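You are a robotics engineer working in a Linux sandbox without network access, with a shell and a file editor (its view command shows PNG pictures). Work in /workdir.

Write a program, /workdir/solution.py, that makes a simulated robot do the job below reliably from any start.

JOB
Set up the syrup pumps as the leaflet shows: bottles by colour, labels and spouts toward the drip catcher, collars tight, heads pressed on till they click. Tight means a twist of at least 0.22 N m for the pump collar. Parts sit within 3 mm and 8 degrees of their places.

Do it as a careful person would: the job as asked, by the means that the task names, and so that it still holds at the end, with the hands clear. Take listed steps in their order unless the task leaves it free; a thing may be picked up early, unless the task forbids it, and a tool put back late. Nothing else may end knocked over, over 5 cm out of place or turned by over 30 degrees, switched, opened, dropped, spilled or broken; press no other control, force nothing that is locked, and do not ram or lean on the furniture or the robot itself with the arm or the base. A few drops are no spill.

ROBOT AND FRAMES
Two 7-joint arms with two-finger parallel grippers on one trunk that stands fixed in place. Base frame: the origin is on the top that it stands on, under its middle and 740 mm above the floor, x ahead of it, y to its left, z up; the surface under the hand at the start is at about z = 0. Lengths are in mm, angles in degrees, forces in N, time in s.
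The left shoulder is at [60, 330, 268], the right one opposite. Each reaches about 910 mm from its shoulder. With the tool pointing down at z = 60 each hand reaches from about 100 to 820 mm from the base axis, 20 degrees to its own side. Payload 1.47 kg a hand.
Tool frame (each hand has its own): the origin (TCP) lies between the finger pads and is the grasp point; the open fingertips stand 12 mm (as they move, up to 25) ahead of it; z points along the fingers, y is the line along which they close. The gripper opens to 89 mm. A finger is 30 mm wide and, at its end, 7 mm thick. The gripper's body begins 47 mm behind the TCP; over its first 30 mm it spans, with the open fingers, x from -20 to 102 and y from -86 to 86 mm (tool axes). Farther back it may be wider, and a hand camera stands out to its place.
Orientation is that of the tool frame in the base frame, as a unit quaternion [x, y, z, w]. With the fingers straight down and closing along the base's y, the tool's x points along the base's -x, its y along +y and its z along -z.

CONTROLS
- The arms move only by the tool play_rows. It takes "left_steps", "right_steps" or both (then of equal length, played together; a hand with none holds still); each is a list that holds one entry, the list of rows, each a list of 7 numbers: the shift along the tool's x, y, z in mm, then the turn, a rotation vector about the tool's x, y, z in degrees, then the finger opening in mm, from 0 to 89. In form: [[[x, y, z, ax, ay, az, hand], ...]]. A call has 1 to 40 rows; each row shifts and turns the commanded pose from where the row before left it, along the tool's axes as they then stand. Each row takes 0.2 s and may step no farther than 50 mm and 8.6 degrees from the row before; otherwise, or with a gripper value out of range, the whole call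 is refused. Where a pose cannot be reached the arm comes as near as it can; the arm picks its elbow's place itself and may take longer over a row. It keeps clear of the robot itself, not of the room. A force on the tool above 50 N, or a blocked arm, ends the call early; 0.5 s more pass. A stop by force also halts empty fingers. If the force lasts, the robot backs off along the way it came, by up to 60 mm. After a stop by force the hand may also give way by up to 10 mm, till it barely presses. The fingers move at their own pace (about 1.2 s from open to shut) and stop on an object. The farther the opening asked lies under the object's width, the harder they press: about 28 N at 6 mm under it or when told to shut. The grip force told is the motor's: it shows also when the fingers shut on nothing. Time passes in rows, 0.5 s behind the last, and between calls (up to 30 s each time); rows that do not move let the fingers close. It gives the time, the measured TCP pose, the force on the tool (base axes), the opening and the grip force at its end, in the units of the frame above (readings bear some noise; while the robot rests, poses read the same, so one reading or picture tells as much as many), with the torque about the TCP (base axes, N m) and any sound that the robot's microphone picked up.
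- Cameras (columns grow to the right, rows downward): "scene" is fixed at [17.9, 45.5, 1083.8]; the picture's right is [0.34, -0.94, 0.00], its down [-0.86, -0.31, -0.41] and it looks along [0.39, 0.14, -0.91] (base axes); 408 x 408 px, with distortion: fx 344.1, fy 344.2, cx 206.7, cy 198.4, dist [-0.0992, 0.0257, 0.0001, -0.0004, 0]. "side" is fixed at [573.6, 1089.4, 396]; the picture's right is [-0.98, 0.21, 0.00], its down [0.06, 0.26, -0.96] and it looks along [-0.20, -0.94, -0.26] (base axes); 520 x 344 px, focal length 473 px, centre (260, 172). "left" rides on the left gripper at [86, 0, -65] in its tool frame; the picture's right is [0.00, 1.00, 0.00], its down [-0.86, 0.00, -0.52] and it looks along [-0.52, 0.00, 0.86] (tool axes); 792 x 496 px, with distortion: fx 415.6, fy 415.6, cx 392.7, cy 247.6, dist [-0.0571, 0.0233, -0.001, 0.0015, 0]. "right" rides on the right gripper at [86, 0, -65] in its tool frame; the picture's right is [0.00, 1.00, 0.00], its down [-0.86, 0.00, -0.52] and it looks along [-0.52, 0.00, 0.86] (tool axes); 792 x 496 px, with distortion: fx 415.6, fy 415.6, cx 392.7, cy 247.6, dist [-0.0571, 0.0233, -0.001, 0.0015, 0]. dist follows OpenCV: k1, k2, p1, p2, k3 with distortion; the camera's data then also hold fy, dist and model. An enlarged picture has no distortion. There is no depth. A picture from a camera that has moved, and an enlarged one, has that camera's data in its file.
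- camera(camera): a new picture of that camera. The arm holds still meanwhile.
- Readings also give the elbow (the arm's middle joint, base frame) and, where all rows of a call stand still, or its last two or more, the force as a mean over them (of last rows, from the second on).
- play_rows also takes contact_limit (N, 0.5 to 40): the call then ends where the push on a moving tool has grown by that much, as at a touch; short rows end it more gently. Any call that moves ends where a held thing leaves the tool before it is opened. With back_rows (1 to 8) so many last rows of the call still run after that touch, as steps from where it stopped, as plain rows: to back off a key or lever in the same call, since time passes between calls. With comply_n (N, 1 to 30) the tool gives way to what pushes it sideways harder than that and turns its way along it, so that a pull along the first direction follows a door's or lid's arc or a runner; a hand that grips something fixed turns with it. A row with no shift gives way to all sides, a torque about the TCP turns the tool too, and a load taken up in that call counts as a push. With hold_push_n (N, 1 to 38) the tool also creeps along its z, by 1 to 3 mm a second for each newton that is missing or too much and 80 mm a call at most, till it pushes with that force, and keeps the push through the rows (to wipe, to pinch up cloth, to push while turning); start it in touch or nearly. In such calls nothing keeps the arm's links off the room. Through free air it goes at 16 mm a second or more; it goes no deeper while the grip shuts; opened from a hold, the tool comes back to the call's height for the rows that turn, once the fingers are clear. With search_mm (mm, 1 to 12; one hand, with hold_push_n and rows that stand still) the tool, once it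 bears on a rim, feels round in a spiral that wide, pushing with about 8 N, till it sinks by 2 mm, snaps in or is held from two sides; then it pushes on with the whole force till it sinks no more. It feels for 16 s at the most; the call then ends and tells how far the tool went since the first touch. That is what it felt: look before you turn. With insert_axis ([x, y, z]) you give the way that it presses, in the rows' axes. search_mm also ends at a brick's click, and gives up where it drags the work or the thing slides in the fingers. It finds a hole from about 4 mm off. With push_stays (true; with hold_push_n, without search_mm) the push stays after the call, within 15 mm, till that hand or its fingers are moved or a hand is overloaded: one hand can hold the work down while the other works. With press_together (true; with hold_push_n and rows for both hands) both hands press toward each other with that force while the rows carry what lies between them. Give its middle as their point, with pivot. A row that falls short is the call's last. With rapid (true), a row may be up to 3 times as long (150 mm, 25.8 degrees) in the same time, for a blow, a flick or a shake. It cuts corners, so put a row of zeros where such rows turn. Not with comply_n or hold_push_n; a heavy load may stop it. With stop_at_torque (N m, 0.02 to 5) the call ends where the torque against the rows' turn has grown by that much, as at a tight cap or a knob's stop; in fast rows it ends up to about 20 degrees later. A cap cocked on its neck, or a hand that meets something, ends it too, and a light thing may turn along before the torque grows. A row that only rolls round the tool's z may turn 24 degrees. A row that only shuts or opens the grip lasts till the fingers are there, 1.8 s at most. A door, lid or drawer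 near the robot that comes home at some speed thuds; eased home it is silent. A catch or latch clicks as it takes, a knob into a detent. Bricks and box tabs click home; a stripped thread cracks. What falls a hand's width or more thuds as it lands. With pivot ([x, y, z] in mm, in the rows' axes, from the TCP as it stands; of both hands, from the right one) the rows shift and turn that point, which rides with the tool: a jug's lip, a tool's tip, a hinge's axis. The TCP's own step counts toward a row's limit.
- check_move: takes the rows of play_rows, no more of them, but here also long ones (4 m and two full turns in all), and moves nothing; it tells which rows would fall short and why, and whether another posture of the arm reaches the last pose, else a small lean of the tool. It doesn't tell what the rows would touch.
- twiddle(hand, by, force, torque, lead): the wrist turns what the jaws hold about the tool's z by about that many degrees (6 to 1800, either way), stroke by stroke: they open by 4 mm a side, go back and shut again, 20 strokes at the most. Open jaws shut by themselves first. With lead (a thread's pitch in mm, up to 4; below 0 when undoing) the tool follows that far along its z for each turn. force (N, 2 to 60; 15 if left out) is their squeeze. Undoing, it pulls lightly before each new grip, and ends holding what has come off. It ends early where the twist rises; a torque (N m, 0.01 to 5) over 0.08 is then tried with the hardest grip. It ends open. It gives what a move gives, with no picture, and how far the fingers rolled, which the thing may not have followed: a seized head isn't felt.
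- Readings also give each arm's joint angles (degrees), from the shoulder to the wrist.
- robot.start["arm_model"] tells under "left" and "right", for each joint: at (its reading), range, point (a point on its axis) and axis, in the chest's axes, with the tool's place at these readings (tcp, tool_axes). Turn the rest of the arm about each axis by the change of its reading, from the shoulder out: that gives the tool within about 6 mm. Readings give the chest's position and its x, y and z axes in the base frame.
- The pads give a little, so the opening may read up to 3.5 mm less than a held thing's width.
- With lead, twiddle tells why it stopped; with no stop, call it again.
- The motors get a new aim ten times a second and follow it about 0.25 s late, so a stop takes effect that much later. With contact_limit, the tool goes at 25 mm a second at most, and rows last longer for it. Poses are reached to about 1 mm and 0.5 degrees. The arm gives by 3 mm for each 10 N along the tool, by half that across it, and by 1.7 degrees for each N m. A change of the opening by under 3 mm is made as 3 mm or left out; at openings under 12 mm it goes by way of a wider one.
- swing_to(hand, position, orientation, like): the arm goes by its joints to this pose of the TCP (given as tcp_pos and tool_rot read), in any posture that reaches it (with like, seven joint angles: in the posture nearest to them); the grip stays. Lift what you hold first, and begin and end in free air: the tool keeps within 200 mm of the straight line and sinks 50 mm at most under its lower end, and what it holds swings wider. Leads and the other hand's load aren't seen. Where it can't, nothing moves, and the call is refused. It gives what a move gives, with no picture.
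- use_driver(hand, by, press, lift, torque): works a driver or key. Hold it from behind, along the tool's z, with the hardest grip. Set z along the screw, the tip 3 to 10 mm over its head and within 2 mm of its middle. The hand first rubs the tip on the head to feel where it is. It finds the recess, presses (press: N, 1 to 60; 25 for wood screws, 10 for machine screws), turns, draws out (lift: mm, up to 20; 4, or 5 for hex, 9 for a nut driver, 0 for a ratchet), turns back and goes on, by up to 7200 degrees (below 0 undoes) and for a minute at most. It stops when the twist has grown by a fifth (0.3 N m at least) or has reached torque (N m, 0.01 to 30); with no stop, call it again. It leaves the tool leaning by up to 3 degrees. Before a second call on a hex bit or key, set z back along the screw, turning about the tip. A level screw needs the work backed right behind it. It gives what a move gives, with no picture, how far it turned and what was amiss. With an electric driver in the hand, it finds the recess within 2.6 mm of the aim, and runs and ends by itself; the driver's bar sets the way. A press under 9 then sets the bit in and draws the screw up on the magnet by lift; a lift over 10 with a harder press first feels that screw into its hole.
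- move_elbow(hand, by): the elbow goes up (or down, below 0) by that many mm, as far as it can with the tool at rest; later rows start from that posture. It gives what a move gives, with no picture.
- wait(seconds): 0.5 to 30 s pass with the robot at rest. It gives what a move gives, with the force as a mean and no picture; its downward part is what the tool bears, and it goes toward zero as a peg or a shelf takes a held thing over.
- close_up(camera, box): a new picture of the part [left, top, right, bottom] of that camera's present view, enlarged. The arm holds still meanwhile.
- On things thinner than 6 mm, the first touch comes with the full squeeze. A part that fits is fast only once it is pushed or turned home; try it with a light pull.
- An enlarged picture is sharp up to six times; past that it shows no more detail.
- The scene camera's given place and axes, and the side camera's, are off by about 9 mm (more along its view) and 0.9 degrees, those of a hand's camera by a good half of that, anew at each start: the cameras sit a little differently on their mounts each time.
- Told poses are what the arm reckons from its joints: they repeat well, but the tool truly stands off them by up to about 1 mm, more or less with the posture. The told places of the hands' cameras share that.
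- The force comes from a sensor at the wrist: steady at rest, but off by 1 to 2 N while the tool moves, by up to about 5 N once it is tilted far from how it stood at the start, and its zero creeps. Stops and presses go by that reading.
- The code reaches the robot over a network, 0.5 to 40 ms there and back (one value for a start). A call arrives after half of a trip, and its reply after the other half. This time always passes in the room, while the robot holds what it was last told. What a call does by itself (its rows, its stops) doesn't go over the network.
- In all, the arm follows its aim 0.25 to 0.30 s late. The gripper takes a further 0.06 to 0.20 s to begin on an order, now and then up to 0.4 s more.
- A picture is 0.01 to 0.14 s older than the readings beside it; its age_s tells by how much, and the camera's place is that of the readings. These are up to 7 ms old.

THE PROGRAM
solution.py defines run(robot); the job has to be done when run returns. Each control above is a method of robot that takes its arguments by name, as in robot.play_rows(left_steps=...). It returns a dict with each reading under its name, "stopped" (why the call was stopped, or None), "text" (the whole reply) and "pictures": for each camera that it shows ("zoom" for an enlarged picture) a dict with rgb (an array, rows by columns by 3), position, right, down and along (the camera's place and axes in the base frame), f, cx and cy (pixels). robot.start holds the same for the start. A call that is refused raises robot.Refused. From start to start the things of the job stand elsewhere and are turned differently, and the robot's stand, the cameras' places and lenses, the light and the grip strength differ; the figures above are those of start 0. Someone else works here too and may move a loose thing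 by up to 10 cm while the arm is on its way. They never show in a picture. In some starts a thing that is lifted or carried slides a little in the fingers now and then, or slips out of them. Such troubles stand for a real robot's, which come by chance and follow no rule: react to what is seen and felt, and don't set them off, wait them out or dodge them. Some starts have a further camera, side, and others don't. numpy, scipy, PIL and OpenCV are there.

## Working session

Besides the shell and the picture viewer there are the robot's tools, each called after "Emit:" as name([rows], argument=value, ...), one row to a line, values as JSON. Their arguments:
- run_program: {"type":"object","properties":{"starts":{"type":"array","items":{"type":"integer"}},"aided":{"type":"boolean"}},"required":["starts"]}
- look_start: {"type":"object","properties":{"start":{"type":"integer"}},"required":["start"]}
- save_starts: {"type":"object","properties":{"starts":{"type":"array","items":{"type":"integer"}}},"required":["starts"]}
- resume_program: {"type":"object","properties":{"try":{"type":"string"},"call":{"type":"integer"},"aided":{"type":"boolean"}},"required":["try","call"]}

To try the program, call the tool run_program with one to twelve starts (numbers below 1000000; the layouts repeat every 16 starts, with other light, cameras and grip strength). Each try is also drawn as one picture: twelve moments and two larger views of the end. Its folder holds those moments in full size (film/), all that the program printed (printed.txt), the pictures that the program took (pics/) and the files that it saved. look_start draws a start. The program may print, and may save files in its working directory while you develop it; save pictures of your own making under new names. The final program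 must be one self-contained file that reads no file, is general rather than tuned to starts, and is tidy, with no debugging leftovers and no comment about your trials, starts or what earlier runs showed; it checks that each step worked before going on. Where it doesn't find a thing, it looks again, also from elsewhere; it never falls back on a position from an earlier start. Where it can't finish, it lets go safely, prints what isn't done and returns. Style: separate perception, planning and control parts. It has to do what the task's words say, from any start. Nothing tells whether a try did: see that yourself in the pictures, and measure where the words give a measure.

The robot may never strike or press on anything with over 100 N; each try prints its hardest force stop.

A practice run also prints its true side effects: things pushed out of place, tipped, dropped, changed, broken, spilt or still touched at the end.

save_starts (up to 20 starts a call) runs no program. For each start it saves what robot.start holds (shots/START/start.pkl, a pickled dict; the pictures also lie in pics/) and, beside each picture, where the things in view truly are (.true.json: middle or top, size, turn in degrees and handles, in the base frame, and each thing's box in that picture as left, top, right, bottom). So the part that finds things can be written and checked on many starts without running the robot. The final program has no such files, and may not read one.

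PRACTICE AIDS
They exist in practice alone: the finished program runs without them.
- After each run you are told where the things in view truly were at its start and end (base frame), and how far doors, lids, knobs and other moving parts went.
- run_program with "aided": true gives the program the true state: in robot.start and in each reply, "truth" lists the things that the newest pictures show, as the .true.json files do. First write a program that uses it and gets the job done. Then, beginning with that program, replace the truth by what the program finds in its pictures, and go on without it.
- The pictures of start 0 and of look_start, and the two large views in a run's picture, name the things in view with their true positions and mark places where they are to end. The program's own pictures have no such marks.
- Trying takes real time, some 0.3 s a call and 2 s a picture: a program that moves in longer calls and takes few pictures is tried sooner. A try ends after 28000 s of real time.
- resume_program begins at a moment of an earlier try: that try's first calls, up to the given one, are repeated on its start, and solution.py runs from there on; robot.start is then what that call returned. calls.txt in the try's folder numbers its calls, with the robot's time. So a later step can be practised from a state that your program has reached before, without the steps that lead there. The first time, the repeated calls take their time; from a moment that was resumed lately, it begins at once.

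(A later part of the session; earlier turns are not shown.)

```bash
cd /workdir; ls; wc -l src/*; ls x; ls runs | tail -30; cat build.py
```

```text
ba.py
build.py
dev.py
fake.py
geo.py
lg.py
meas.py
mont.py
pics
runs
shots
solution.py
src
start0
truths.py
v
x
    92 src/a_geometry.py
   315 src/b_models.py
   306 src/c_vision.py
   102 src/d_chart.py
   398 src/d_survey.py
   446 src/e_plan.py
   169 src/f_control.py
   291 src/g_job.py
   345 src/h_steps.py
    66 src/x_base.py
    90 src/z_debug.py
  2620 total
b1.py
d1.py
d2.py
d3.py
d4.py
d5.py
d6.py
ds.py
f0.py
f1.py
f2.py
f3.py
f4.py
g1.py
h1.py
lay.py
n1.py
n2.py
n3.py
p1.py
p2.py
p3.py
p4.py
s0.py
s1.py
s2.py
s3.py
s4.py
st1.py
t.py
t1.py
t2.py
t3.py
t30.py
t4.py
t5.py
t6.py
t7.py
t8.py
t9.py
026_start16
026_start17
026_start18
026_start26
027_start17
028_start0
029_start19
029_start20
029_start21
029_start22
029_start23
029_start24
029_start25
029_start27
029_start28
029_start29
029_start30
029_start31
030_start0
030_start1
030_start11
030_start20
030_start21
030_start22
030_start24
030_start29
030_start3
030_start30
030_start7
030_start9
"build.py [dev main.py [state.pkl]] : concatenates src into solution.py; without arguments the debug hooks are stripped"
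import sys,glob,re,base64
parts=[open(f).read().rstrip('\n')+'\n' for f in sorted(glob.glob('/workdir/src/[a-h]_*.py'))]
text=''.join(parts)
if len(sys.argv)>1:
    text+=open('/workdir/src/z_debug.py').read()
    st=[a for a in sys.argv[2:] if a.endswith('.pkl')]
    text+='\nSTATE=%r\n'%(open(st[0],'rb').read() if st else None)
    text+=''.join(open(a).read() for a in sys.argv[2:] if a.endswith('.py'))
else:
    text=''.join(l for l in text.splitlines(True) if not re.match(r'\s*(LOG|KEEP|NOTE|CHECKPOINT|CHECKED)\(',l))
open('/workdir/solution.py','w').write(text)
compile(text,'solution.py','exec'); print(len(text.splitlines()),'lines')
```

```bash
cd /workdir; cat src/d_survey.py
```

```text
def line_with_ends(half):
    """The outline of a lone straight edge; an edge that runs on beyond its ends matches it badly."""
    ends = [samples(between((side * (half + 10), 0, 0), (side * (half + 100), 0, 0), 6), (1, 0, 0), 0)
            for side in (-1, 1)]
    return np.vstack([samples(between((-half, 0, 0), (half, 0, 0), 6), (0, 1, 0), 0), *ends])


def turns(*angles):
    return tuple(twist(about_z=angle) for angle in angles)


@dataclass(frozen=True)
class Sought:
    """How a kind of thing is searched for on the chart and then confirmed in the views."""
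    shape: Shape
    level: float
    step: float                     # of the chart
    yaws: tuple                     # tried on the chart
    spread: tuple                   # tried in the views
    share: float                    # of its edge samples that must show there
    guesses: tuple = turns(0)       # poses that the chart cannot tell apart
    outline: np.ndarray = None      # if not that of the shape's top

    def candidates(self, views, foot, most):
        outline = top_outline(self.shape, self.level) if self.outline is None else self.outline
        poses = Chart(views, self.step).search(outline, foot + self.level, self.yaws, most)
        return [raised(pose, foot) for pose in poses]


SOUGHT = {
    "leaflet": Sought(LEAFLET, 5.0, 4.0, range(0, 180, 2), (25, 6, 0, 0, 0, 1.5), 0.8, turns(0, 180),
                      line_with_ends(210)),
    "jar": Sought(JAR, 0.0, 4.0, (0,), (10, 10, 0, 0, 0, 0), 0.56, outline=samples(spokes(40) * 50, spokes(40), 0)),
    "caddy": Sought(CADDY, CADDY_TOP, 4.0, range(0, 360, 3), (6, 6, 0, 0, 0, 3), 0.55),
    "rack": Sought(RACK, RACK_TOP, 4.0, range(0, 180, 3), (6, 5, 0, 0, 0, 3), 0.55),
    "bottle": Sought(BOTTLE, NECK_Z - 1, 1.5, (0,), (2, 2, 0, 0, 0, 17), 0.5, turns(0, 30, 60)),
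    "catcher": Sought(CATCHER, CATCHER_TOP, 2.5, range(0, 180, 3), (4.2, 3, 0, 0, 0, 2.5), 0.55),
    "head": Sought(HEAD, 25.0, 2.0, range(0, 360, 10), (3, 3, 0, 0, 0, 8), 0.5),
    "collar": Sought(COLLAR, 19.4, 1.5, (0,), (2, 2, 0, 0, 0, 0), 0.55),
    "spring": Sought(SPRING, 21.0, 1.5, (0,), (2, 2, 0, 0, 0, 0), 0.5),
}


def best_views(views, thing, others, most):
    """The views that show the thing best: much of it, and from near by."""
    points = mapped(thing.pose, thing.shape.points[::max(1, len(thing.shape.points) // 40)])
    points = points[points[:, 2] >= np.median(points[:, 2])]
    worth = np.array([view.sees(points, others).mean() ** 2 / length(view.eye - thing.middle) for view in views])
    return [views[index] for index in np.argsort(-worth)[:most] if worth[index] > 0]


def slots_astray(catcher, views, others):
    """By how many slots the catcher's row of slots in the views is shifted against its pose."""
    shifts = np.arange(-3, 4)
    xs = SLOTS_X[0] + np.arange(shifts[0], len(SLOTS_X) + shifts[-1]) * SLOT_PITCH
    points, votes = mapped(catcher.pose, lattice(xs, (-8, 8, -17.6, 17.6), [CATCHER_TOP + 0.5])), np.zeros(len(xs))
    for view in views:
        seen = view.sees(points, others).reshape(-1, 4).all(1)
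        tones = np.log(read_pixels(view.rgb, view.project(points)).mean(1) + 4).reshape(-1, 4)
        darker = tones[:, 2:].min(1) - tones[:, :2].max(1)
        if seen.any() and (usual := np.median(darker[seen])) > 0.1:
            votes += seen * (np.clip(darker / usual, 0, 1) - 0.4)
    return shifts[np.argmax(np.convolve(votes, np.ones(len(SLOTS_X)), "valid") - 0.1 * np.abs(shifts))]


def locate(thing, views, spread, others):
    """The thing's match near its pose; the spread counts along level axes."""
    match = fit(thing, views, spread, others=others, axes=thing.pose if thing.standing else twist(*thing.middle))
    if thing.name == "catcher" and (astray := slots_astray(thing.at(match.pose), views, others)):
        return fit(thing.at(match.pose @ twist(x=astray * SLOT_PITCH)), views, np.minimum(spread, 1), others=others)
    return match


def confirm(thing, views, spread, others, guesses=turns(0)):
    """The thing's best match near its pose, in the views that show it best."""
    near = best_views(views, thing, others, 4)
    return max((locate(thing.at(thing.pose @ guess), near, spread, others) for guess in guesses),
               key=lambda match: match.share)


def overlaps(thing, others):
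    """Whether the thing would stand in the room that another takes up."""
    points = mapped(thing.pose, (thing.shape.points + thing.shape.middle) / 2)
    return any(other.distance(points).min() < 0 for other in others
               if length(other.middle - thing.middle) < other.shape.radius + thing.shape.radius)


def find(name, count, views, others, foot=0.0):
    """Up to so many things of a kind that stand on the foot's level, clear of the others; the clearest first."""
    sought, good, tried = SOUGHT[name], [], 0
    for pose in sought.candidates(views, foot, 24):
        thing = Thing(name, sought.shape, pose)
        if not overlaps(thing, others):
            match, tried = confirm(thing, views, sought.spread, others, sought.guesses), tried + 1
            if match.good(sought.share) and not overlaps(thing.at(match.pose), others):
                good.append(match)
        if tried >= count + 2 and len(good) >= count:
            break
    NOTE(name, tried, good)
    found = []
    for match in sorted(good, key=lambda match: -match.share):
        if len(found) < count and not overlaps(thing := Thing(name, sought.shape, match.pose), found):
            found.append(thing)
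    return found


def bodies_in(rack, views, others):
    """The bodies that hang in the rack."""
    hung = [Thing("body", BODY, rack.pose @ twist(x, 0, RACK_TOP - FLANGE_Z)) for x in RACK_X]
    matches = [confirm(body, views, (3, 3, 0, 0, 0, 0), [rack, *others]) for body in hung]
    NOTE("bodies", [round(match.share, 2) for match in matches])
    return [Thing("body", BODY, match.pose) for match in matches if match.good()]


# By how much a part is tipped and rolled when it rests on a level, and when it leans on something.
RESTING = {"catcher": [(0, 0)], "bottle": [(0, 0), (90, 0)], "body": [(84.6, 0)],
           "collar": [(0, 0), (90, 0), (180, 0)], "spring": [(0, 0), (90, 0)],
           "head": [(0, 0), (78.7, 12), (78.7, 168), (180, 0)]}
LEANING = {"catcher": [(8, 0), (22, 90)], "bottle": [(20, 0), (72, 0), (108, 0)],
           "body": [(0, 0), (58, 0), (73, 0), (97, 0), (110, 0)],
           "collar": [(28, 0), (65, 0), (115, 0), (152, 0)], "spring": [],
           "head": [(78.7, 90 + side * by) for side in (-1, 1) for by in (90, 104, 118, 135)]}
# The share of its edge samples from which on a part is taken to be recognised.
TELLING = {"catcher": 0.6, "bottle": 0.6, "body": 0.68, "collar": 0.7, "spring": 0.76, "head": 0.52}


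def recognise(name, feet, views, others):
    """The best match of a part that lies in any way with its middle over one of the points that the feet give."""
    shape, centre, guesses = PARTS[name], feet.mean(0), []
    maps = [EdgeMap(view, centre) for view in views]
    for attitude in RESTING[name] + LEANING[name]:
        tries, rest = [], resting(shape, *attitude)
        for yaw in spaced(0, 360, np.degrees(5 / shape.radius))[1:]:
            thing = Thing(name, shape, upright(*centre, yaw) @ rest)
            scores, count = map(sum, zip(*(edges.scores(thing, feet - centre) for edges in maps)))
            tries.append((scores.max() / (count + 20), attitude, upright(*feet[scores.argmax()], yaw) @ rest))
        guesses += sorted(tries, key=lambda found: -found[0])[:3]
    matches, rise = [], min(np.ptp(feet[:, 2]), 3.0)
    for _, attitude, pose in sorted(guesses, key=lambda found: -found[0])[:9]:
        thing = Thing(name, shape, pose)
        for spread, doubt in (((3, 3, rise, 0, 0, 230 / shape.radius), 0.05 * (attitude in LEANING[name])),
                              ((1.5, 1.5, 2.5, 9, 9, 3), 0.06)):
            thing = thing.at(fit(thing, views, spread, others=others, axes=twist(*thing.middle)).pose)
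            if not doubt or min(other.distance(thing.points).min() for other in others) < 6:
                match = loose_match(thing, views, others)
                matches.append(replace(match, share=match.share - doubt))
    return max(matches, key=lambda match: match.share * (match.count > 50), default=Match(np.eye(4), 0.0, 0))


HUES = {"red": 0.0, "orange": 30.0, "green": 130.0}


def colours_on(views, pose, patch, normal, others):
    """For each view that shows a flat patch, given in the pose's frame: its colours, and how large it shows."""
    points, normal = mapped(pose, patch), pose[:3, :3] @ normal
    for view in views:
        sight = view.eye - points.mean(0)
        if (facing := unit(sight) @ normal) > 0.15 and view.sees(points, others).mean() > 0.9:
            yield read_pixels(view.rgb, view.project(points)) + 4.0, facing * 400 / length(sight)


def hue_of(views, pose, patch, normal, others):
    """The patch's hue, or None where no view shows it."""
    tints = [size * (colours / colours.sum(1, keepdims=True)).mean(0) @ np.exp(2j * np.pi * np.arange(3) / 3)
             for colours, size in colours_on(views, pose, patch, normal, others)]
    return float(np.angle(sum(tints), deg=True)) if tints else None


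def name_hues(hues, names):
    """Deals out the colours' names to the hues, each at most once."""
    return min(itertools.permutations(names, len(hues)),
               key=lambda order: sum(wrapped(hue - HUES[name]) ** 2 for hue, name in zip(hues, order)))


TAGS = [lattice(x + spaced(-24, 24, 4), [-2.6], (20, 24, 28)) for x in POCKETS_X]
LABEL_PATCHES = np.array([lattice((-14, -12, 12, 14), [-25.2], (72, 76, 80, 84)),     # paper beside the label's dot
                          lattice((-3, -1, 1, 3), [-25.2], (74, 76, 78, 80)),         # the dot
                          lattice((-12, -4, 4, 12), [-25.2], (94, 96, 98, 100))])     # the bottle above the label
FACES = (0, 90, 180, 270)


def pocket_colours(caddy, views, others):
    """The colours of the pockets' tags, or None where the views leave them open."""
    hues = [hue_of(views, caddy.pose, tag, (0, -1, 0), others) for tag in TAGS]
    NOTE("tags", hues)
    return None if None in hues else name_hues(hues, HUES)


def hue_of_bottle(bottle, views):
    """The hue of the side that lies uppermost."""
    if bottle.standing:
        return hue_of(views, bottle.pose, spokes(16) * 19 + UP * SHOULDER_Z, UP, []) or 0.0
    up = bottle.pose[2, :3]
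    return hue_of(views, bottle.pose, lattice([0], spaced(-16, 16, 4), (95, 99)) + 25.2 * up, up, []) or 0.0


def shows_label(pose, views, others):
    """Whether the -y side of a bottle at this pose bears the label; None where no view shows that side."""
    shown = list(colours_on(views, pose, LABEL_PATCHES.reshape(-1, 3), (0, -1, 0), others))
    if not shown or max(size for _, size in shown) < 0.2:
        return None
    pale = np.log([np.median(colours.min(1).reshape(3, -1), axis=1) for colours, _ in shown])
    NOTE("label", yaw_of(pose), np.average(pale[:, 0] - pale[:, 1:].max(1), weights=[size ** 2 for _, size in shown]))
    return bool(np.average(pale[:, 0] - pale[:, 1:].max(1), weights=[size ** 2 for _, size in shown]) > 0.4)


def narrow_label(bottle, views, others):
    """Strikes out the sides that the views show bare. Once one side is left, it becomes the bottle's -y side."""
    shown = {turn: shows_label(bottle.pose @ twist(about_z=turn), views, others) for turn in bottle.label_turns}
    left = [turn for turn in shown if shown[turn]] or [turn for turn in shown if shown[turn] is None] or FACES
    if len(left) == 1:
        bottle.pose, left = bottle.pose @ twist(about_z=left[0]), [0]
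    bottle.label_turns = tuple(left)


# =============================================================================
# Perception: what stands where on the table
# =============================================================================

SHOULDERS = {"left": np.array([60.0, 330.0, 268.0]), "right": np.array([60.0, -330.0, 268.0])}
TRUNK = [Thing("post", POST, np.eye(4)), Thing("mast", MAST, twist(-5, 0, 105, about_y=-13))]
ROBOT = [*TRUNK, *(Thing("arm", ARM_FOOT, upright(*shoulder[:2])) for shoulder in SHOULDERS.values())]

SEATS_Z = {"bottle": POCKET_FLOOR, "body": POCKET_FLOOR + NECK_Z - FLANGE_Z, "collar": 125.0, "spring": 144.6,
           "head": 170.0}
UNFASTENED = {"collar": 9.0, "head": 6.0}       # how much higher these rest till they are screwed or pressed down
SLOTS = [("catcher", 1), *itertools.product(SEATS_Z, (1, 0, 2))]


def seat(name, pocket):
    """A part's place in the caddy's frame."""
    if name == "catcher":
        return upright(0, TRAY_Y, TRAY_FLOOR)
    return upright(POCKETS_X[pocket], POCKET_Y, SEATS_Z[name])


def feet_around(points):
    """The points over which the middle of a part may be if it shows, perhaps only in part, as this patch."""
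    reach = min(length(points - points.mean(0), axis=1).max() + 8, 46)
    feet = lattice(*[spaced(-reach, reach, 2)] * 2, [0])
    return points.mean(0) + feet[length(feet, axis=1) < reach]


class Bench:
    """What is known to be on the table. Placed parts are kept by their slot, a name and a pocket."""

    def __init__(self):
        self.caddy, self.loose, self.fixtures, self.placed = None, [], [], {}
        self.colours = None     # of the pockets
        self.clutter = None     # of the table at first, without the things

    def things(self, *without):
        """All that takes up room, but for these."""
        known = [self.caddy, *self.placed.values(), *self.loose, *self.fixtures]
        return [thing for thing in known if thing is not None and thing not in without]

    def place_of(self, name, pocket):
        return self.caddy.pose @ seat(name, pocket)

    def stack(self, pocket):
        return [part for (name, where), part in self.placed.items() if where == pocket and name != "catcher"]

    def open_pockets(self, name):
        return [pocket for kind, pocket in SLOTS if kind == name and (kind, pocket) not in self.placed]

    def lacking(self, name):
        """How many parts of a kind are not accounted for."""
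        return len(self.open_pockets(name)) - sum(part.name == name for part in self.loose)

    def missing(self):
        return [name for name in PARTS if self.lacking(name) > 0]

    def pocket_under(self, part):
        """The open pocket in or over which a loose part stands, or None."""
        return next((pocket for pocket in self.open_pockets(part.name)
                     if part.standing and apart(part.pose, self.place_of(part.name, pocket)) < 20), None)

    def sits(self, part, pocket):
        """Whether a part that stands over the pocket is the right one, and is down on its seat."""
        offset = inverse(self.place_of(part.name, pocket)) @ part.pose
        if part.name == "bottle" and not (part.colour == self.colours[pocket] and part.label_turns == (0,)
                                          and abs(yaw_of(offset)) < 8):
            return False
        return length(offset[:2, 3]) < 5 and -3 < offset[2, 3] < UNFASTENED.get(part.name, 0.0) + 2.7

    def note_seated(self):
        """Counts the loose parts that sit on their seats as placed."""
        for part in list(self.loose):
            if (pocket := self.pocket_under(part)) is not None and self.sits(part, pocket):
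                self.loose.remove(part)
                rest = raised(self.place_of(part.name, pocket), UNFASTENED.get(part.name, 0.0))
                self.placed[part.name, pocket] = part.at(upright(*rest[:3, 3], yaw_of(part.pose)))

    def move_station(self, pose):
        change = pose @ inverse(self.caddy.pose)
        for part in (self.caddy, *self.placed.values()):
            part.pose = change @ part.pose

    def find_caddy(self, views):
        """Finds the caddy, and with it how the camera sits. Tells whether it did."""
        for pose in SOUGHT["caddy"].candidates(views, 0.0, 4):
            caddy = Thing("caddy", CADDY, pose)
            views[0].mount.error = np.zeros(6)
            match = calibrate(views[0].mount, best_views(views, caddy, [], 6), caddy, 18.0)
            NOTE("caddy", match, views[0].mount.error)
            if match.good(0.72):
                self.caddy = caddy.at(upright(*match.pose[:2, 3], 0, yaw_of(match.pose)))
                return True
        return False

    def find_station(self, views):
        """Finds the caddy anew, with whatever is in it. Tells whether it did."""
        station = joined("station", [self.caddy, *self.placed.values()])
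        best = confirm(station, views, (5, 5, 0, 0, 0, 2), ROBOT)
        if not best.good(0.55):
            guesses = SOUGHT["caddy"].candidates(views, 0.0, 4)
            guesses += [catcher.pose @ twist(about_z=turn) @ twist(y=-TRAY_Y, z=-TRAY_FLOOR) for turn in (0, 180)
                        for catcher in find("catcher", 1, views, ROBOT, TRAY_FLOOR)]
            best = max([best, *(confirm(station.at(pose), views, (6, 6, 0, 0, 0, 3), ROBOT) for pose in guesses)],
                       key=lambda match: match.share)
        NOTE("station", best)
        if best.good(0.45):
            self.move_station(best.pose)
        return best.good(0.45)

    def find_fixtures(self, views):
        """Finds what is not to be moved, and the bodies in the rack."""
        self.fixtures = [thing for thing in self.fixtures if thing.name != "rack"]
        self.loose = [part for part in self.loose if not (part.name == "body" and part.standing)]
        if not any(thing.name == "wall" for thing in self.fixtures):
            self.fixtures = find("leaflet", 1, views, [self.caddy, *ROBOT])
            self.fixtures += [Thing("wall", WALL, leaflet.pose) for leaflet in self.fixtures]
            self.fixtures += find("jar", 1, views, self.things() + ROBOT)
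        racks = {rack: bodies_in(rack, views, self.things()) for rack in find("rack", 2, views, self.things() + ROBOT)}
        if racks:
            self.fixtures.append(max(racks, key=lambda rack: len(racks[rack])))
            self.loose += racks[self.fixtures[-1]][:self.lacking("body")]

    def add(self, part):
        self.loose.append(replace(part, label_turns=FACES) if part.name == "bottle" else part)

    def find_standing(self, views):
        """Finds the missing parts that stand on the table, the large ones first."""
        for name in ("bottle", "catcher", "head", "collar", "spring"):
            for part in find(name, self.lacking(name), views, self.things() + ROBOT) if self.lacking(name) else ():
                self.add(part)

    def check_loose(self, views):
        """Forgets the loose parts that the views do not show where they were."""
        for part in list(self.loose):
            match = confirm(part, views, (2, 2, 0, 0, 0, 2), self.things() + ROBOT)
            if match.good(0.55):
                part.pose = match.pose
            else:
                NOTE("gone", part, match)
                self.loose.remove(part)

    def forget_near(self, tool):
        self.loose = [part for part in self.loose if length(part.middle[:2] - tool[:2, 3]) > 90]

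    def clutter_in(self, views):
        return clutter(views, [thing for thing in self.things() + ROBOT if thing.name != "wall"])

    def hiding_places(self, views, near):
        """Where a missing part may be, the likely places first.

        Each is given by the points over which the part may rest, and by how sure it is that something new is there.
        """
        patches = [(np.c_[points, np.zeros(len(points))], clearness > 0.3)
                   for clearness, points in new_patches(self.clutter_in(views), self.clutter)[:5]]
        places = [(feet_around(points), sure) for points, sure in patches]
        name = next(name for name in PARTS if self.open_pockets(name))
        levels = (TRAY_FLOOR, TRAY_RIM, CADDY_TOP) if name == "catcher" else (TRAY_FLOOR + CATCHER_TOP, CADDY_TOP)
        seats = [mapped(self.place_of(name, pocket), lattice(*[spaced(-6, 6, 2)] * 2, spaced(0, 28, 2)))
                 for pocket in self.open_pockets(name)]
        tops = [mapped(self.caddy.pose, lattice(x + spaced(-45, 45, 3), spaced(-70, 70, 3), levels)) for x in POCKETS_X]
        station = [(feet, False) for group in (seats, tops) if self.lacking(name)
                   for feet in sorted(group, key=lambda feet: length(feet.mean(0)[:2] - near[:2, 3]))]
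        return [place for place in places if place[1]] + station + [place for place in places if not place[1]]

    def examine(self, feet, sure, views):
        """Adds the missing part that the views show over the feet; tells whether there was one."""
        matches = {name: recognise(name, feet, views, self.things() + ROBOT) for name in self.missing()}
        NOTE("examined", feet.mean(0), sure, len(views), list(matches.items()))
        name = max(matches, key=lambda name: matches[name].share - TELLING[name])
        part = Thing(name, PARTS[name], matches[name].pose)
        if found := matches[name].good(TELLING[name] - 0.15 * sure) and not overlaps(part, self.loose):
            self.add(part)
        return found

    def name_bottles(self, views):
        bottles = [part for part in self.loose if part.name == "bottle"]
        colours = set(HUES) - {part.colour for part in self.placed.values()}
        for bottle, colour in zip(bottles, name_hues([hue_of_bottle(bottle, views) for bottle in bottles], colours)):
            bottle.colour = colour
        NOTE("stock", self.loose, self.fixtures)
```

```bash
cd /workdir; cat src/e_plan.py
```

```text
# =============================================================================
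# Planning: grasps, places to look from, and routes between them
# =============================================================================

SENSES = {"left": 1, "right": -1}
FINGERS_DOWN = twist(about_y=180)
WRIST_BEHIND, WRIST_ASIDE, ARM_LONGEST, ARM_SHORTEST = 247.0, 76.0, 638.0, 135.0
ROW_SHIFT, CARRYING_SHIFT, SWEEP_STEP, ROW_TURN = 44.0, 32.0, 30.0, 8.2


def tool_pose(point, azimuth, lean=0.0):
    """The tool with its camera looking toward the azimuth and its fingers leaning that way."""
    return upright(*point, azimuth) @ twist(about_y=-lean) @ FINGERS_DOWN


def looking_at(camera, target, azimuth, distance, lean=0.0):
    """The tool's pose that puts the target in the middle of the picture; camera is its pose in the tool's frame."""
    tool = tool_pose((0, 0, 0), azimuth, lean)
    return twist(*(target - mapped(tool @ camera, (0, 0, distance)))) @ tool


def azimuth_and_lean(tool):
    """The tool's turn about the upright, and the rotation vector that then tips it."""
    axis = np.cross(-UP, tool[:3, 2])
    lean = unit(axis) * np.degrees(np.arctan2(length(axis), -tool[2, 2]))
    return yaw_of(twist(0, 0, 0, *-lean) @ tool @ FINGERS_DOWN), lean


def wrist_of(side, tool):
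    return tool[:3, 3] - WRIST_BEHIND * tool[:3, 2] - SHOULDERS[side]


def stretch(side, tool):
    """The distance from the shoulder to the wrist joint."""
    wrist = wrist_of(side, tool)
    return length(wrist - WRIST_ASIDE * unit(wrist - tool[:3, 2] * (wrist @ tool[:3, 2])))


def slant_of(tool):
    """The angle between the fingers and straight down."""
    return 180 - tilt_of(tool)


def slanted(tool):
    return slant_of(tool) > 42


def roll_of(side, tool):
    """About the last joint's angle, counted so that the ends of its range lie near 0 and 360."""
    return (azimuth_and_lean(tool)[0] - heading(wrist_of(side, tool))) % 360


def in_reach(side, tool, spare_roll=11.0):
    return (ARM_SHORTEST < stretch(side, tool) < ARM_LONGEST
            and spare_roll < roll_of(side, tool) < 360 - spare_roll)


def robot_in_the_way(side):
    """The parts of the robot from which a hand has to keep away."""
    return [*TRUNK, *(Thing("arm", KEPT_FROM_OWN_FOOT if other == side else KEPT_FROM_OTHER_ARM, upright(*shoulder[:2]))
                      for other, shoulder in SHOULDERS.items())]


def highest(side, tool, wanted):
    """The wanted height for this pose, or the nearest lower one that the arm reaches."""
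    return next((z for z in np.arange(wanted, 30.0, -5.0)
                 if stretch(side, raised(tool, z - tool[2, 3])) < ARM_LONGEST), min(wanted, 30.0))


def fan(radius, turn, lean, bearings):
    """Poses round the left shoulder, above all things, from which the camera takes in the table."""
    return [tool_pose((*(SHOULDERS["left"] + radius * direction(bearing))[:2], 350.0), bearing + turn, lean)
            for bearing in bearings]


SURVEYS = (fan(470, -45, 5, (-5, 25, 55)) + fan(470, -90, -18, range(48, -81, -16))
           + fan(300, 90, -18, range(-80, 49, 32)),
           fan(500, 60, -8, range(56, -73, -21)) + fan(340, -90, -10, range(-100, 81, 30)))


@cache
def gripper_shape(opening, with_wrist):
    return Shape(finger_solids(opening) + PALM + CAMERA_MOUNT + [WRIST_ROOM] * with_wrist)


def gripper_at(tool, opening):
    """The gripper as a thing. The wrist counts where it comes down among the things."""
    return Thing("gripper", gripper_shape(round(opening), bool(slanted(tool))), tool)


def lowest(thing):
    return (thing.shape.points @ thing.pose[2, :3]).min() + thing.pose[2, 3]


def gap(mover, others, enough):
    """The least distance from a thing to the others, counted up to enough."""
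    least, middle = enough, mover.middle
    for other in others:
        if other.distance(middle[None])[0] - mover.shape.radius > least:
            continue
        pair = (mover, other) if other.shape.radius > 110 else (other, mover)
        points = mapped(pair[0].pose, pair[0].shape.points)
        points = points[length(points - pair[1].middle, axis=1) < pair[1].shape.radius + least]
        if len(points):
            least = min(least, pair[1].distance(points).min())
    return least


def clearance(tools, opening, others, load=None, enough=30.0):
    """The least gap of the gripper, and of a load posed in the tool's frame, over these poses."""
    least = enough
    for tool in tools:
        least = gap(gripper_at(tool, opening), others, least)
        if load is not None:
            least = gap(load.at(tool @ load.pose), others, least)
        if least < -5:
            break
    return least


def vantages(side, camera, points, azimuth, distance, lean, others):
    """Free poses near the one described from which the camera sees the points, the nearest first."""
    for turn, farther, more in sorted(itertools.product((0, -20, 20, -40, 40), (0, 50, -40, 100), (0, -15, 15, -30)),
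                                      key=lambda change: length(np.divide(change, (20, 50, 15)))):
        tool = looking_at(camera, points.mean(0), azimuth + turn, distance + farther, lean + more)
        if in_reach(side, tool) and clearance([tool], 89, others) >= 25:
            hidden = np.any([hidden_by(thing, points, (tool @ camera)[:3, 3]) for thing in others], axis=0)
            if hidden.mean() < 0.1:
                yield tool


def line(start, goal, shift=ROW_SHIFT, turn=ROW_TURN):
    """Poses, a row apart, straight from the start to the goal."""
    step = untwist(inverse(start) @ goal)
    count = max(1, int(np.ceil(max(length(step[:3]) / shift, length(step[3:]) / turn))))
    return [start @ twist(*step * (index + 1) / count) for index in range(count)]


def sweep(side, start, goal, bulge, timing):
    """Poses at z = 0 that go round the shoulder from under the start to under the goal.

    The hand turns during the part of the way that timing gives, in the sense that keeps its last joint in range.
    """
    shoulder = SHOULDERS[side][:2]
    ends = [pose[:2, 3] - shoulder for pose in (start, goal)]
    radii, bearing = [length(end) for end in ends], heading(ends[0])
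    swing = heading(ends[1]) - bearing
    (azimuth, lean), (last_azimuth, last_lean) = azimuth_and_lean(start), azimuth_and_lean(goal)
    turn = roll_of(side, goal) - roll_of(side, start) + swing
    turn += wrapped(last_azimuth - azimuth - turn)
    way = abs(np.radians(swing)) * max(radii) + abs(radii[1] - radii[0]) + 2 * abs(bulge)
    turning = np.hypot(turn, length(last_lean - lean)) / (timing[1] - timing[0])
    poses = []
    for share in np.linspace(0, 1, int(max(way / SWEEP_STEP, turning / (ROW_TURN - 0.4))) + 2):
        turned = np.clip((share - timing[0]) / (timing[1] - timing[0]), 0, 1)
        radius = radii[0] + share * (radii[1] - radii[0]) + bulge * np.sin(np.pi * share)
        pose = twist(0, 0, 0, *(lean + turned * (last_lean - lean))) @ tool_pose((0, 0, 0), azimuth + turned * turn)
        pose[:2, 3] = shoulder + radius * direction(bearing + share * swing)[:2]
        poses.append(pose)
    return poses


def over_things(side, level, first_z, last_z, cruising_z, is_clear):
    """The level poses, raised to the cruising height and over what is in the way; None if the arm is too short."""
    gone = np.cumsum([0, *itertools.starmap(apart, itertools.pairwise(level))])
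    left, heights = gone[-1] - gone, []
    wanted = np.max([np.minimum(cruising_z, np.minimum(first_z + gone, last_z + left)),
                     first_z - gone, last_z - 2 * left], axis=0)
    for pose, z in zip(level, wanted):
        top = highest(side, pose, 560.0)
        heights.append(next((z for z in np.arange(min(z, top), top + 1, 15) if is_clear(raised(pose, z))), None))
        if heights[-1] is None:
            return None
    ramps = np.max(heights - 2 * np.maximum(abs(gone - gone[:, None]) - SWEEP_STEP / 2, 0), axis=1)
    return [raised(pose, highest(side, pose, z)) for pose, z in zip(level, ramps)]


def routes(side, start, goal, opening, others, load=None):
    """Ways from pose to pose that keep clear of the others, the roomy and plain ones first.

    An empty hand goes high; a load goes low, so that it has not far to fall.
    """
    spare_roll = min(11.0, *(abs(wrapped(roll_of(side, end))) for end in (start, goal))) - 3
    hanging = max(24.0, -(load.points @ start[2, :3]).min()) if load else 24.0
    pace = CARRYING_SHIFT if load else ROW_SHIFT

    def room(pose, enough):
        movers = [gripper_at(pose, opening), *([load.at(pose @ load.pose)] if load else [])]
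        return clearance([pose], opening, others, load, min(enough, *map(lowest, movers)))

    def keeps(pose, margin):
        margin = min(margin, *(end_gap - 1 + 0.1 * apart(pose, end) for end, end_gap in ends))
        return room(pose, margin) >= margin

    ends = [(end, room(end, 30.0)) for end in (start, goal)]
    for margin, timing, bulge, over in itertools.product(
            (22.0, 8.0) if ends[1][1] > 0 else (), ((0, 1), (0.5, 1), (0, 0.5)), (0, -70, 70, 140, -140, -220),
            (40,) if load else (165, 60)):
        corners = over_things(side, sweep(side, start, goal, bulge, timing), start[2, 3], goal[2, 3], hanging + over,
                              lambda pose: keeps(pose, margin))
        if corners:
            poses = [pose for first, second in itertools.pairwise([start, *corners, goal])
                     if not np.allclose(first, second, atol=1e-3) for pose in line(first, second, pace)] or [goal]
            if (all(in_reach(side, pose, spare_roll) for pose in poses[:-1] if apart(pose, start) > 1)
                    and all(keeps(pose, 0.6 * margin if margin > 10 else margin - 3) for pose in poses)):
                yield poses


def round_shoulder(side, bearing, radius, z, roll):
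    return tool_pose((*(SHOULDERS[side] + radius * direction(bearing))[:2], z), bearing + roll)


def home(side, roll=180.0):
    """A pose in free air, far from the wall."""
    return round_shoulder(side, {"left": 40, "right": 60}[side], 400, 400, roll)


# From home to where an arm is out of the other's way; the right one folds to pass the wall.
PARKING = {"left": [round_shoulder("left", 135, 490, 420, 180)],
           "right": [round_shoulder("right", bearing, radius, z, 270)
                     for bearing, radius, z in ((50, 165, 380), (-125, 165, 380), (-125, 490, 420))]}


ANY_TURN = tuple(range(0, 360, 15))
ANY_LEAN = (0, -12, 12, -24, 24, -34, 34)
ANY_SIDE = (-60, -75, -90, 30, -120, 120, -150, 150)
APPROACH, RETREAT, OVER_TABLE = 75.0, 60.0, 2.5


@dataclass(frozen=True)
class Hold:
    """How a standing part of some kind is taken."""
    width: float            # between the pads
    height: float           # on the part, down to which the fingertips reach
    spare: float            # the opening exceeds the width by this on the way in
    squeeze: float          # and lies under it by this to hold
    lift: float             # how far the part is drawn out
    hover: float            # how far above its place it is brought
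    alike: tuple            # turns of the part that come to the same
    turns: tuple = ANY_TURN             # of the tool against the part
    leans: tuple = ANY_LEAN
    shifts: tuple = ((0, 0),)           # along the part's x and z

    def pinch(self, point, turn, lean):
        """The tool's pose that has the point between the pads, just behind their ends."""
        return tool_pose(point, turn, lean) @ twist(z=6 - fingertips_ahead(self.width))

    def grasps(self, part):
        """The tool's poses in the part's frame, each with a cost for being less sure than the plain one."""
        for (along, higher), lean, turn in itertools.product(self.shifts, self.leans, self.turns):
            lower_corner = 6 * np.cos(np.radians(lean)) + 15 * np.sin(np.radians(abs(lean)))
            yield (self.pinch((along, 0, self.height + higher + max(6.0, lower_corner - 3)), turn, lean),
                   0.3 * abs(lean) + 0.025 * lean ** 2 + 0.15 * abs(along) + higher)


@dataclass(frozen=True)
class FallenHold(Hold):
    """How a fallen part is taken: so slantwise that the wrist can turn it over."""
    span: tuple = (0, 0)    # of the heights on the part at which the pads may bear; they aim at the height

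    def grasps(self, part):
        down, axis = -part.pose[2, :3], np.outer(spaced(*self.span, 1.0), UP)
        lying, tip = abs(down[2]) < 0.9, fingertips_ahead(self.width)
        turns = (heading(down), heading(down) + 180) if lying else ANY_TURN
        for lean, turn, aside, higher in itertools.product(self.leans, turns, (0, -4, 4), (0, -7, 7)):
            tool = part.pose @ self.pinch(aside * direction(turn) + UP * (self.height + higher), turn, lean)
            corners = mapped(tool, lattice((-15, 15), (-self.width / 2 - 7, self.width / 2 + 7), [tip]))
            held = inverse(part.pose) @ raised(tool, max(OVER_TABLE - corners[:, 2].min(), 0))
            on_pads = mapped(inverse(held), axis)
            borne = np.count_nonzero((abs(on_pads[:, 0]) < 13) & (abs(on_pads[:, 2] - tip + 15) < 13))
            if slant_of(tool) < 66 and borne >= 6:
                yield held, 0.5 * max(14 - borne, 0) + 0.3 * (abs(aside) + abs(higher))


HOLDS = {
    "catcher": Hold(50, CATCHER_TOP - 6, 16, 9, 40, 32, (0, 180), (0, 180), shifts=((0, 0), (-70, 0), (70, 0))),
    "bottle": Hold(50, 68, 20, 9, 40, 36, (0,), FACES, shifts=((0, 0), (0, 6), (0, 20))),
    "body": Hold(10, 131, 22, 10, 128, 125, ANY_TURN, leans=ANY_LEAN[:5]),
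    "collar": Hold(36.5, 4, 16, 9, 40, 72, ANY_TURN),
    "spring": Hold(20.5, 5, 16, 4, 40, 52, ANY_TURN),
    "head": Hold(32, 6, 16, 9, 40, 32, (0,), (90, 270, 60, 120, 240, 300)),
}
FALLEN_HOLDS = {
    "bottle": FallenHold(50, 80, 20, 9, 40, 36, ANY_TURN, leans=ANY_SIDE[:4], span=(50, 100)),
    "body": FallenHold(10, 147, 22, 10, 40, 125, ANY_TURN, leans=ANY_SIDE[:4], span=(129, 161)),
    "collar": FallenHold(36.5, 11.5, 16, 9, 40, 72, ANY_TURN, leans=ANY_SIDE, span=(0, 19)),
    "spring": FallenHold(20.5, 18.5, 16, 4, 40, 52, ANY_TURN, leans=ANY_SIDE[:4], span=(2, 23)),
    "head": FallenHold(24, 1, 14, 9, 40, 32, ANY_TURN, leans=ANY_SIDE[1:], span=(0, 18)),
}


def hold_for(part):
    return (HOLDS if part.standing else FALLEN_HOLDS)[part.name]


def backed_off(part, tool, by):
    """The open hand moved back from a part: upward from a high one, else along its own axis."""
    return raised(tool, by) if part.middle[2] > 45 and not slanted(tool) else tool @ twist(z=-by)


def drawn_out(part, tool):
    """The tool once it has lifted the part clear of where it rests."""
    hold = hold_for(part)
    if not part.standing or slanted(tool):
        return raised(tool, hold.lift)
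    return backed_off(part, tool, hold.hover if part.pose[2, 3] > 100 else hold.lift)


@dataclass
class Plan:
    """A way to move a part: the arm, the grasp in the part's frame, and the part's pose at the end."""
    part: Thing
    hold: Hold
    side: str
    held: np.ndarray
    place: np.ndarray
    pocket: int             # None if the place is on the table
    cost: float

    @property
    def grasp(self):
        return self.part.pose @ self.held

    @property
    def release(self):
        return self.place @ self.held


def tightness(gap_left):
    return 60 * np.exp(-gap_left / 5)


def slant_cost(tool):
    return 0.15 * max(slant_of(tool) - 36, 0)


def pick_cost(side, part, tool, others):
    """What it costs to take the part with the tool at this pose; None if that can't be done."""
    hold = hold_for(part)
    way = [*(backed_off(part, tool, by) for by in (0, 25, 50, APPROACH)), drawn_out(part, tool)]
    if not all(in_reach(side, pose) for pose in (way[0], *way[-2:])):
        return None
    kept = clearance(way, hold.width + hold.spare, others, enough=25.0)
    closed = gripper_at(tool, hold.width + 3)
    if kept < 1 or gap(closed, [part], 5.0) < 0 or lowest(closed) < 0.5:
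        return None
    return (tightness(kept) + slant_cost(tool) + 0.01 * abs(roll_of(side, tool) - 180)
            + 0.15 * max(max(stretch(side, pose) for pose in way[-2:]) - 590, 0))


def place_cost(side, hold, placed, tool, others):
    """What it costs to let a part go with the tool at this pose; None if that can't be done."""
    way = [tool, raised(tool, 30), backed_off(placed, tool, RETREAT), raised(tool, max(hold.hover, RETREAT))]
    if slant_of(tool) > 95 or not all(in_reach(side, pose, 14.0) for pose in (way[0], *way[-2:])):
        return None
    kept = clearance(way, hold.width + 10, others, enough=20.0)
    if kept < 1 or lowest(gripper_at(tool, hold.width)) < 0.5:
        return None
    return (tightness(kept) + slant_cost(tool) + 0.15 * max(stretch(side, way[-1]) - 570, 0)
            + 0.1 * max(260 - stretch(side, tool), 0))


def picks(side, part, others):
    """The grasps by which this arm can take the part, each with its cost."""
    others = [other for other in others if other is not part]
    costs = [(held, doubt, pick_cost(side, part, part.pose @ held, others))
             for held, doubt in hold_for(part).grasps(part)]
    return [(held, doubt + cost) for held, doubt, cost in costs if cost is not None]


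def same_places(part, held, place):
    """The poses that come to the same as the place. A part is laid on its side only with the jaws level."""
    if part.at(place).standing:
        return [place @ spin for spin in turns(*hold_for(part).alike)]
    spins = turns(*ANY_TURN) if HOLDS[part.name].alike == ANY_TURN else turns(0)
    return [place @ spin for spin in spins if abs((place @ spin @ held)[2, 1]) < 0.15]


def plans(side, part, place, pocket, others, passed=()):
    """The ways to take the part to the place, best first. There the hand may come near the passed things."""
    hold, found, ends = hold_for(part), [], {}
    around = [other for other in others if other not in (*passed, part)]
    for held, pick in picks(side, part, others):
        ways = []
        for pose in same_places(part, held, place):
            end = pose @ held
            if (key := tuple(np.round(end, 2).ravel())) not in ends:
                ends[key] = place_cost(side, hold, part.at(pose), end, around)
            if ends[key] is not None:
                cost = pick + ends[key] + 0.02 * abs(roll_of(side, end) - roll_of(side, part.pose @ held))
                ways.append(Plan(part, hold, side, held, pose, pocket, cost))
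        found += sorted(ways, key=lambda plan: plan.cost)[:1 if part.standing else None]
    return unlike(found)


def unlike(found):
    """The plans in the order of their costs, without those that differ little from a cheaper one."""
    kept = {}
    for plan in sorted(found, key=lambda plan: plan.cost):
        kept.setdefault(tuple(np.round(np.r_[plan.grasp[:3, :3].ravel(), plan.release[:3, :3].ravel(),
                                             plan.held[:2, 3] / 300], 1)), plan)
    return list(kept.values())


def way_of(plan, start, others):
    """The legs of the tool's whole way for a plan, or None if one of them has no clear route."""
    part, hold, tool, end = plan.part, plan.hold, plan.grasp, plan.release
    lifted, load = drawn_out(part, tool), part.at(inverse(plan.held))
    there = next(routes(plan.side, start, backed_off(part, tool, APPROACH), hold.width + hold.spare, others), None)
    carry = there and next(routes(plan.side, lifted, raised(end, hold.hover), hold.width,
                                  [other for other in others if other is not part], load), None)
    return carry and [there, [tool], [lifted], carry, [end], [backed_off(part.at(plan.place), end, RETREAT)]]


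def rests_for(part):
    """The ways in which the part can be set down: standing, unless it is a body, and a fallen one also on its side."""
    lying = [sought.rest for sought in FALLEN[part.name] if not part.standing and tilt_of(sought.rest) < 135]
    return lying if part.name == "body" else [np.eye(4), *lying]


def spare_places(part, others, most=6):
    """Open places on the table where a part can wait: amid the other things, and handy for both arms."""
    middles = np.array([thing.middle[:2] for thing in others if thing.name != "wall"], np.float32)
    hull, spots = cv2.convexHull(middles), lattice(range(100, 600, 25), range(-200, 700, 25), [20])
    spots = spots[[cv2.pointPolygonTest(hull, tuple(spot[:2]), True) > 0 for spot in spots]]
    room = np.min([other.distance(spots) for other in others if other is not part], axis=0)
    room -= length(part.shape.points[:, :2], axis=1).max()
    reaches = np.array([length(spots[:, :2] - shoulder[:2], axis=1) for shoulder in SHOULDERS.values()])
    worth = np.minimum(room, 90) - 0.3 * np.maximum(abs(reaches[0] - 400) - 120, 0) - 0.05 * reaches[1]
    found = []
    for index in np.argsort(-worth):
        place = upright(*spots[index, :2])
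        if room[index] > 15 and len(found) < most and all(apart(place, other) > 70 for other in found):
            found.append(place)
    return found


def stances(point, azimuths, stroke, opening, others):
    """The left hand's upright poses at the point with room to turn on by the stroke, the best first."""
    costs = {}
    for azimuth in azimuths:
        tools = [tool_pose(point, azimuth + turned) for turned in spaced(0, stroke, 20)]
        if all(in_reach("left", tool, 35.0) for tool in tools) and (kept := clearance(tools, opening, others)) > 1:
            costs[azimuth] = tightness(kept) + 0.01 * abs(roll_of("left", tools[0]) + stroke / 2 - 180)
    return [tool_pose(point, azimuth) for azimuth in sorted(costs, key=costs.get)]
```

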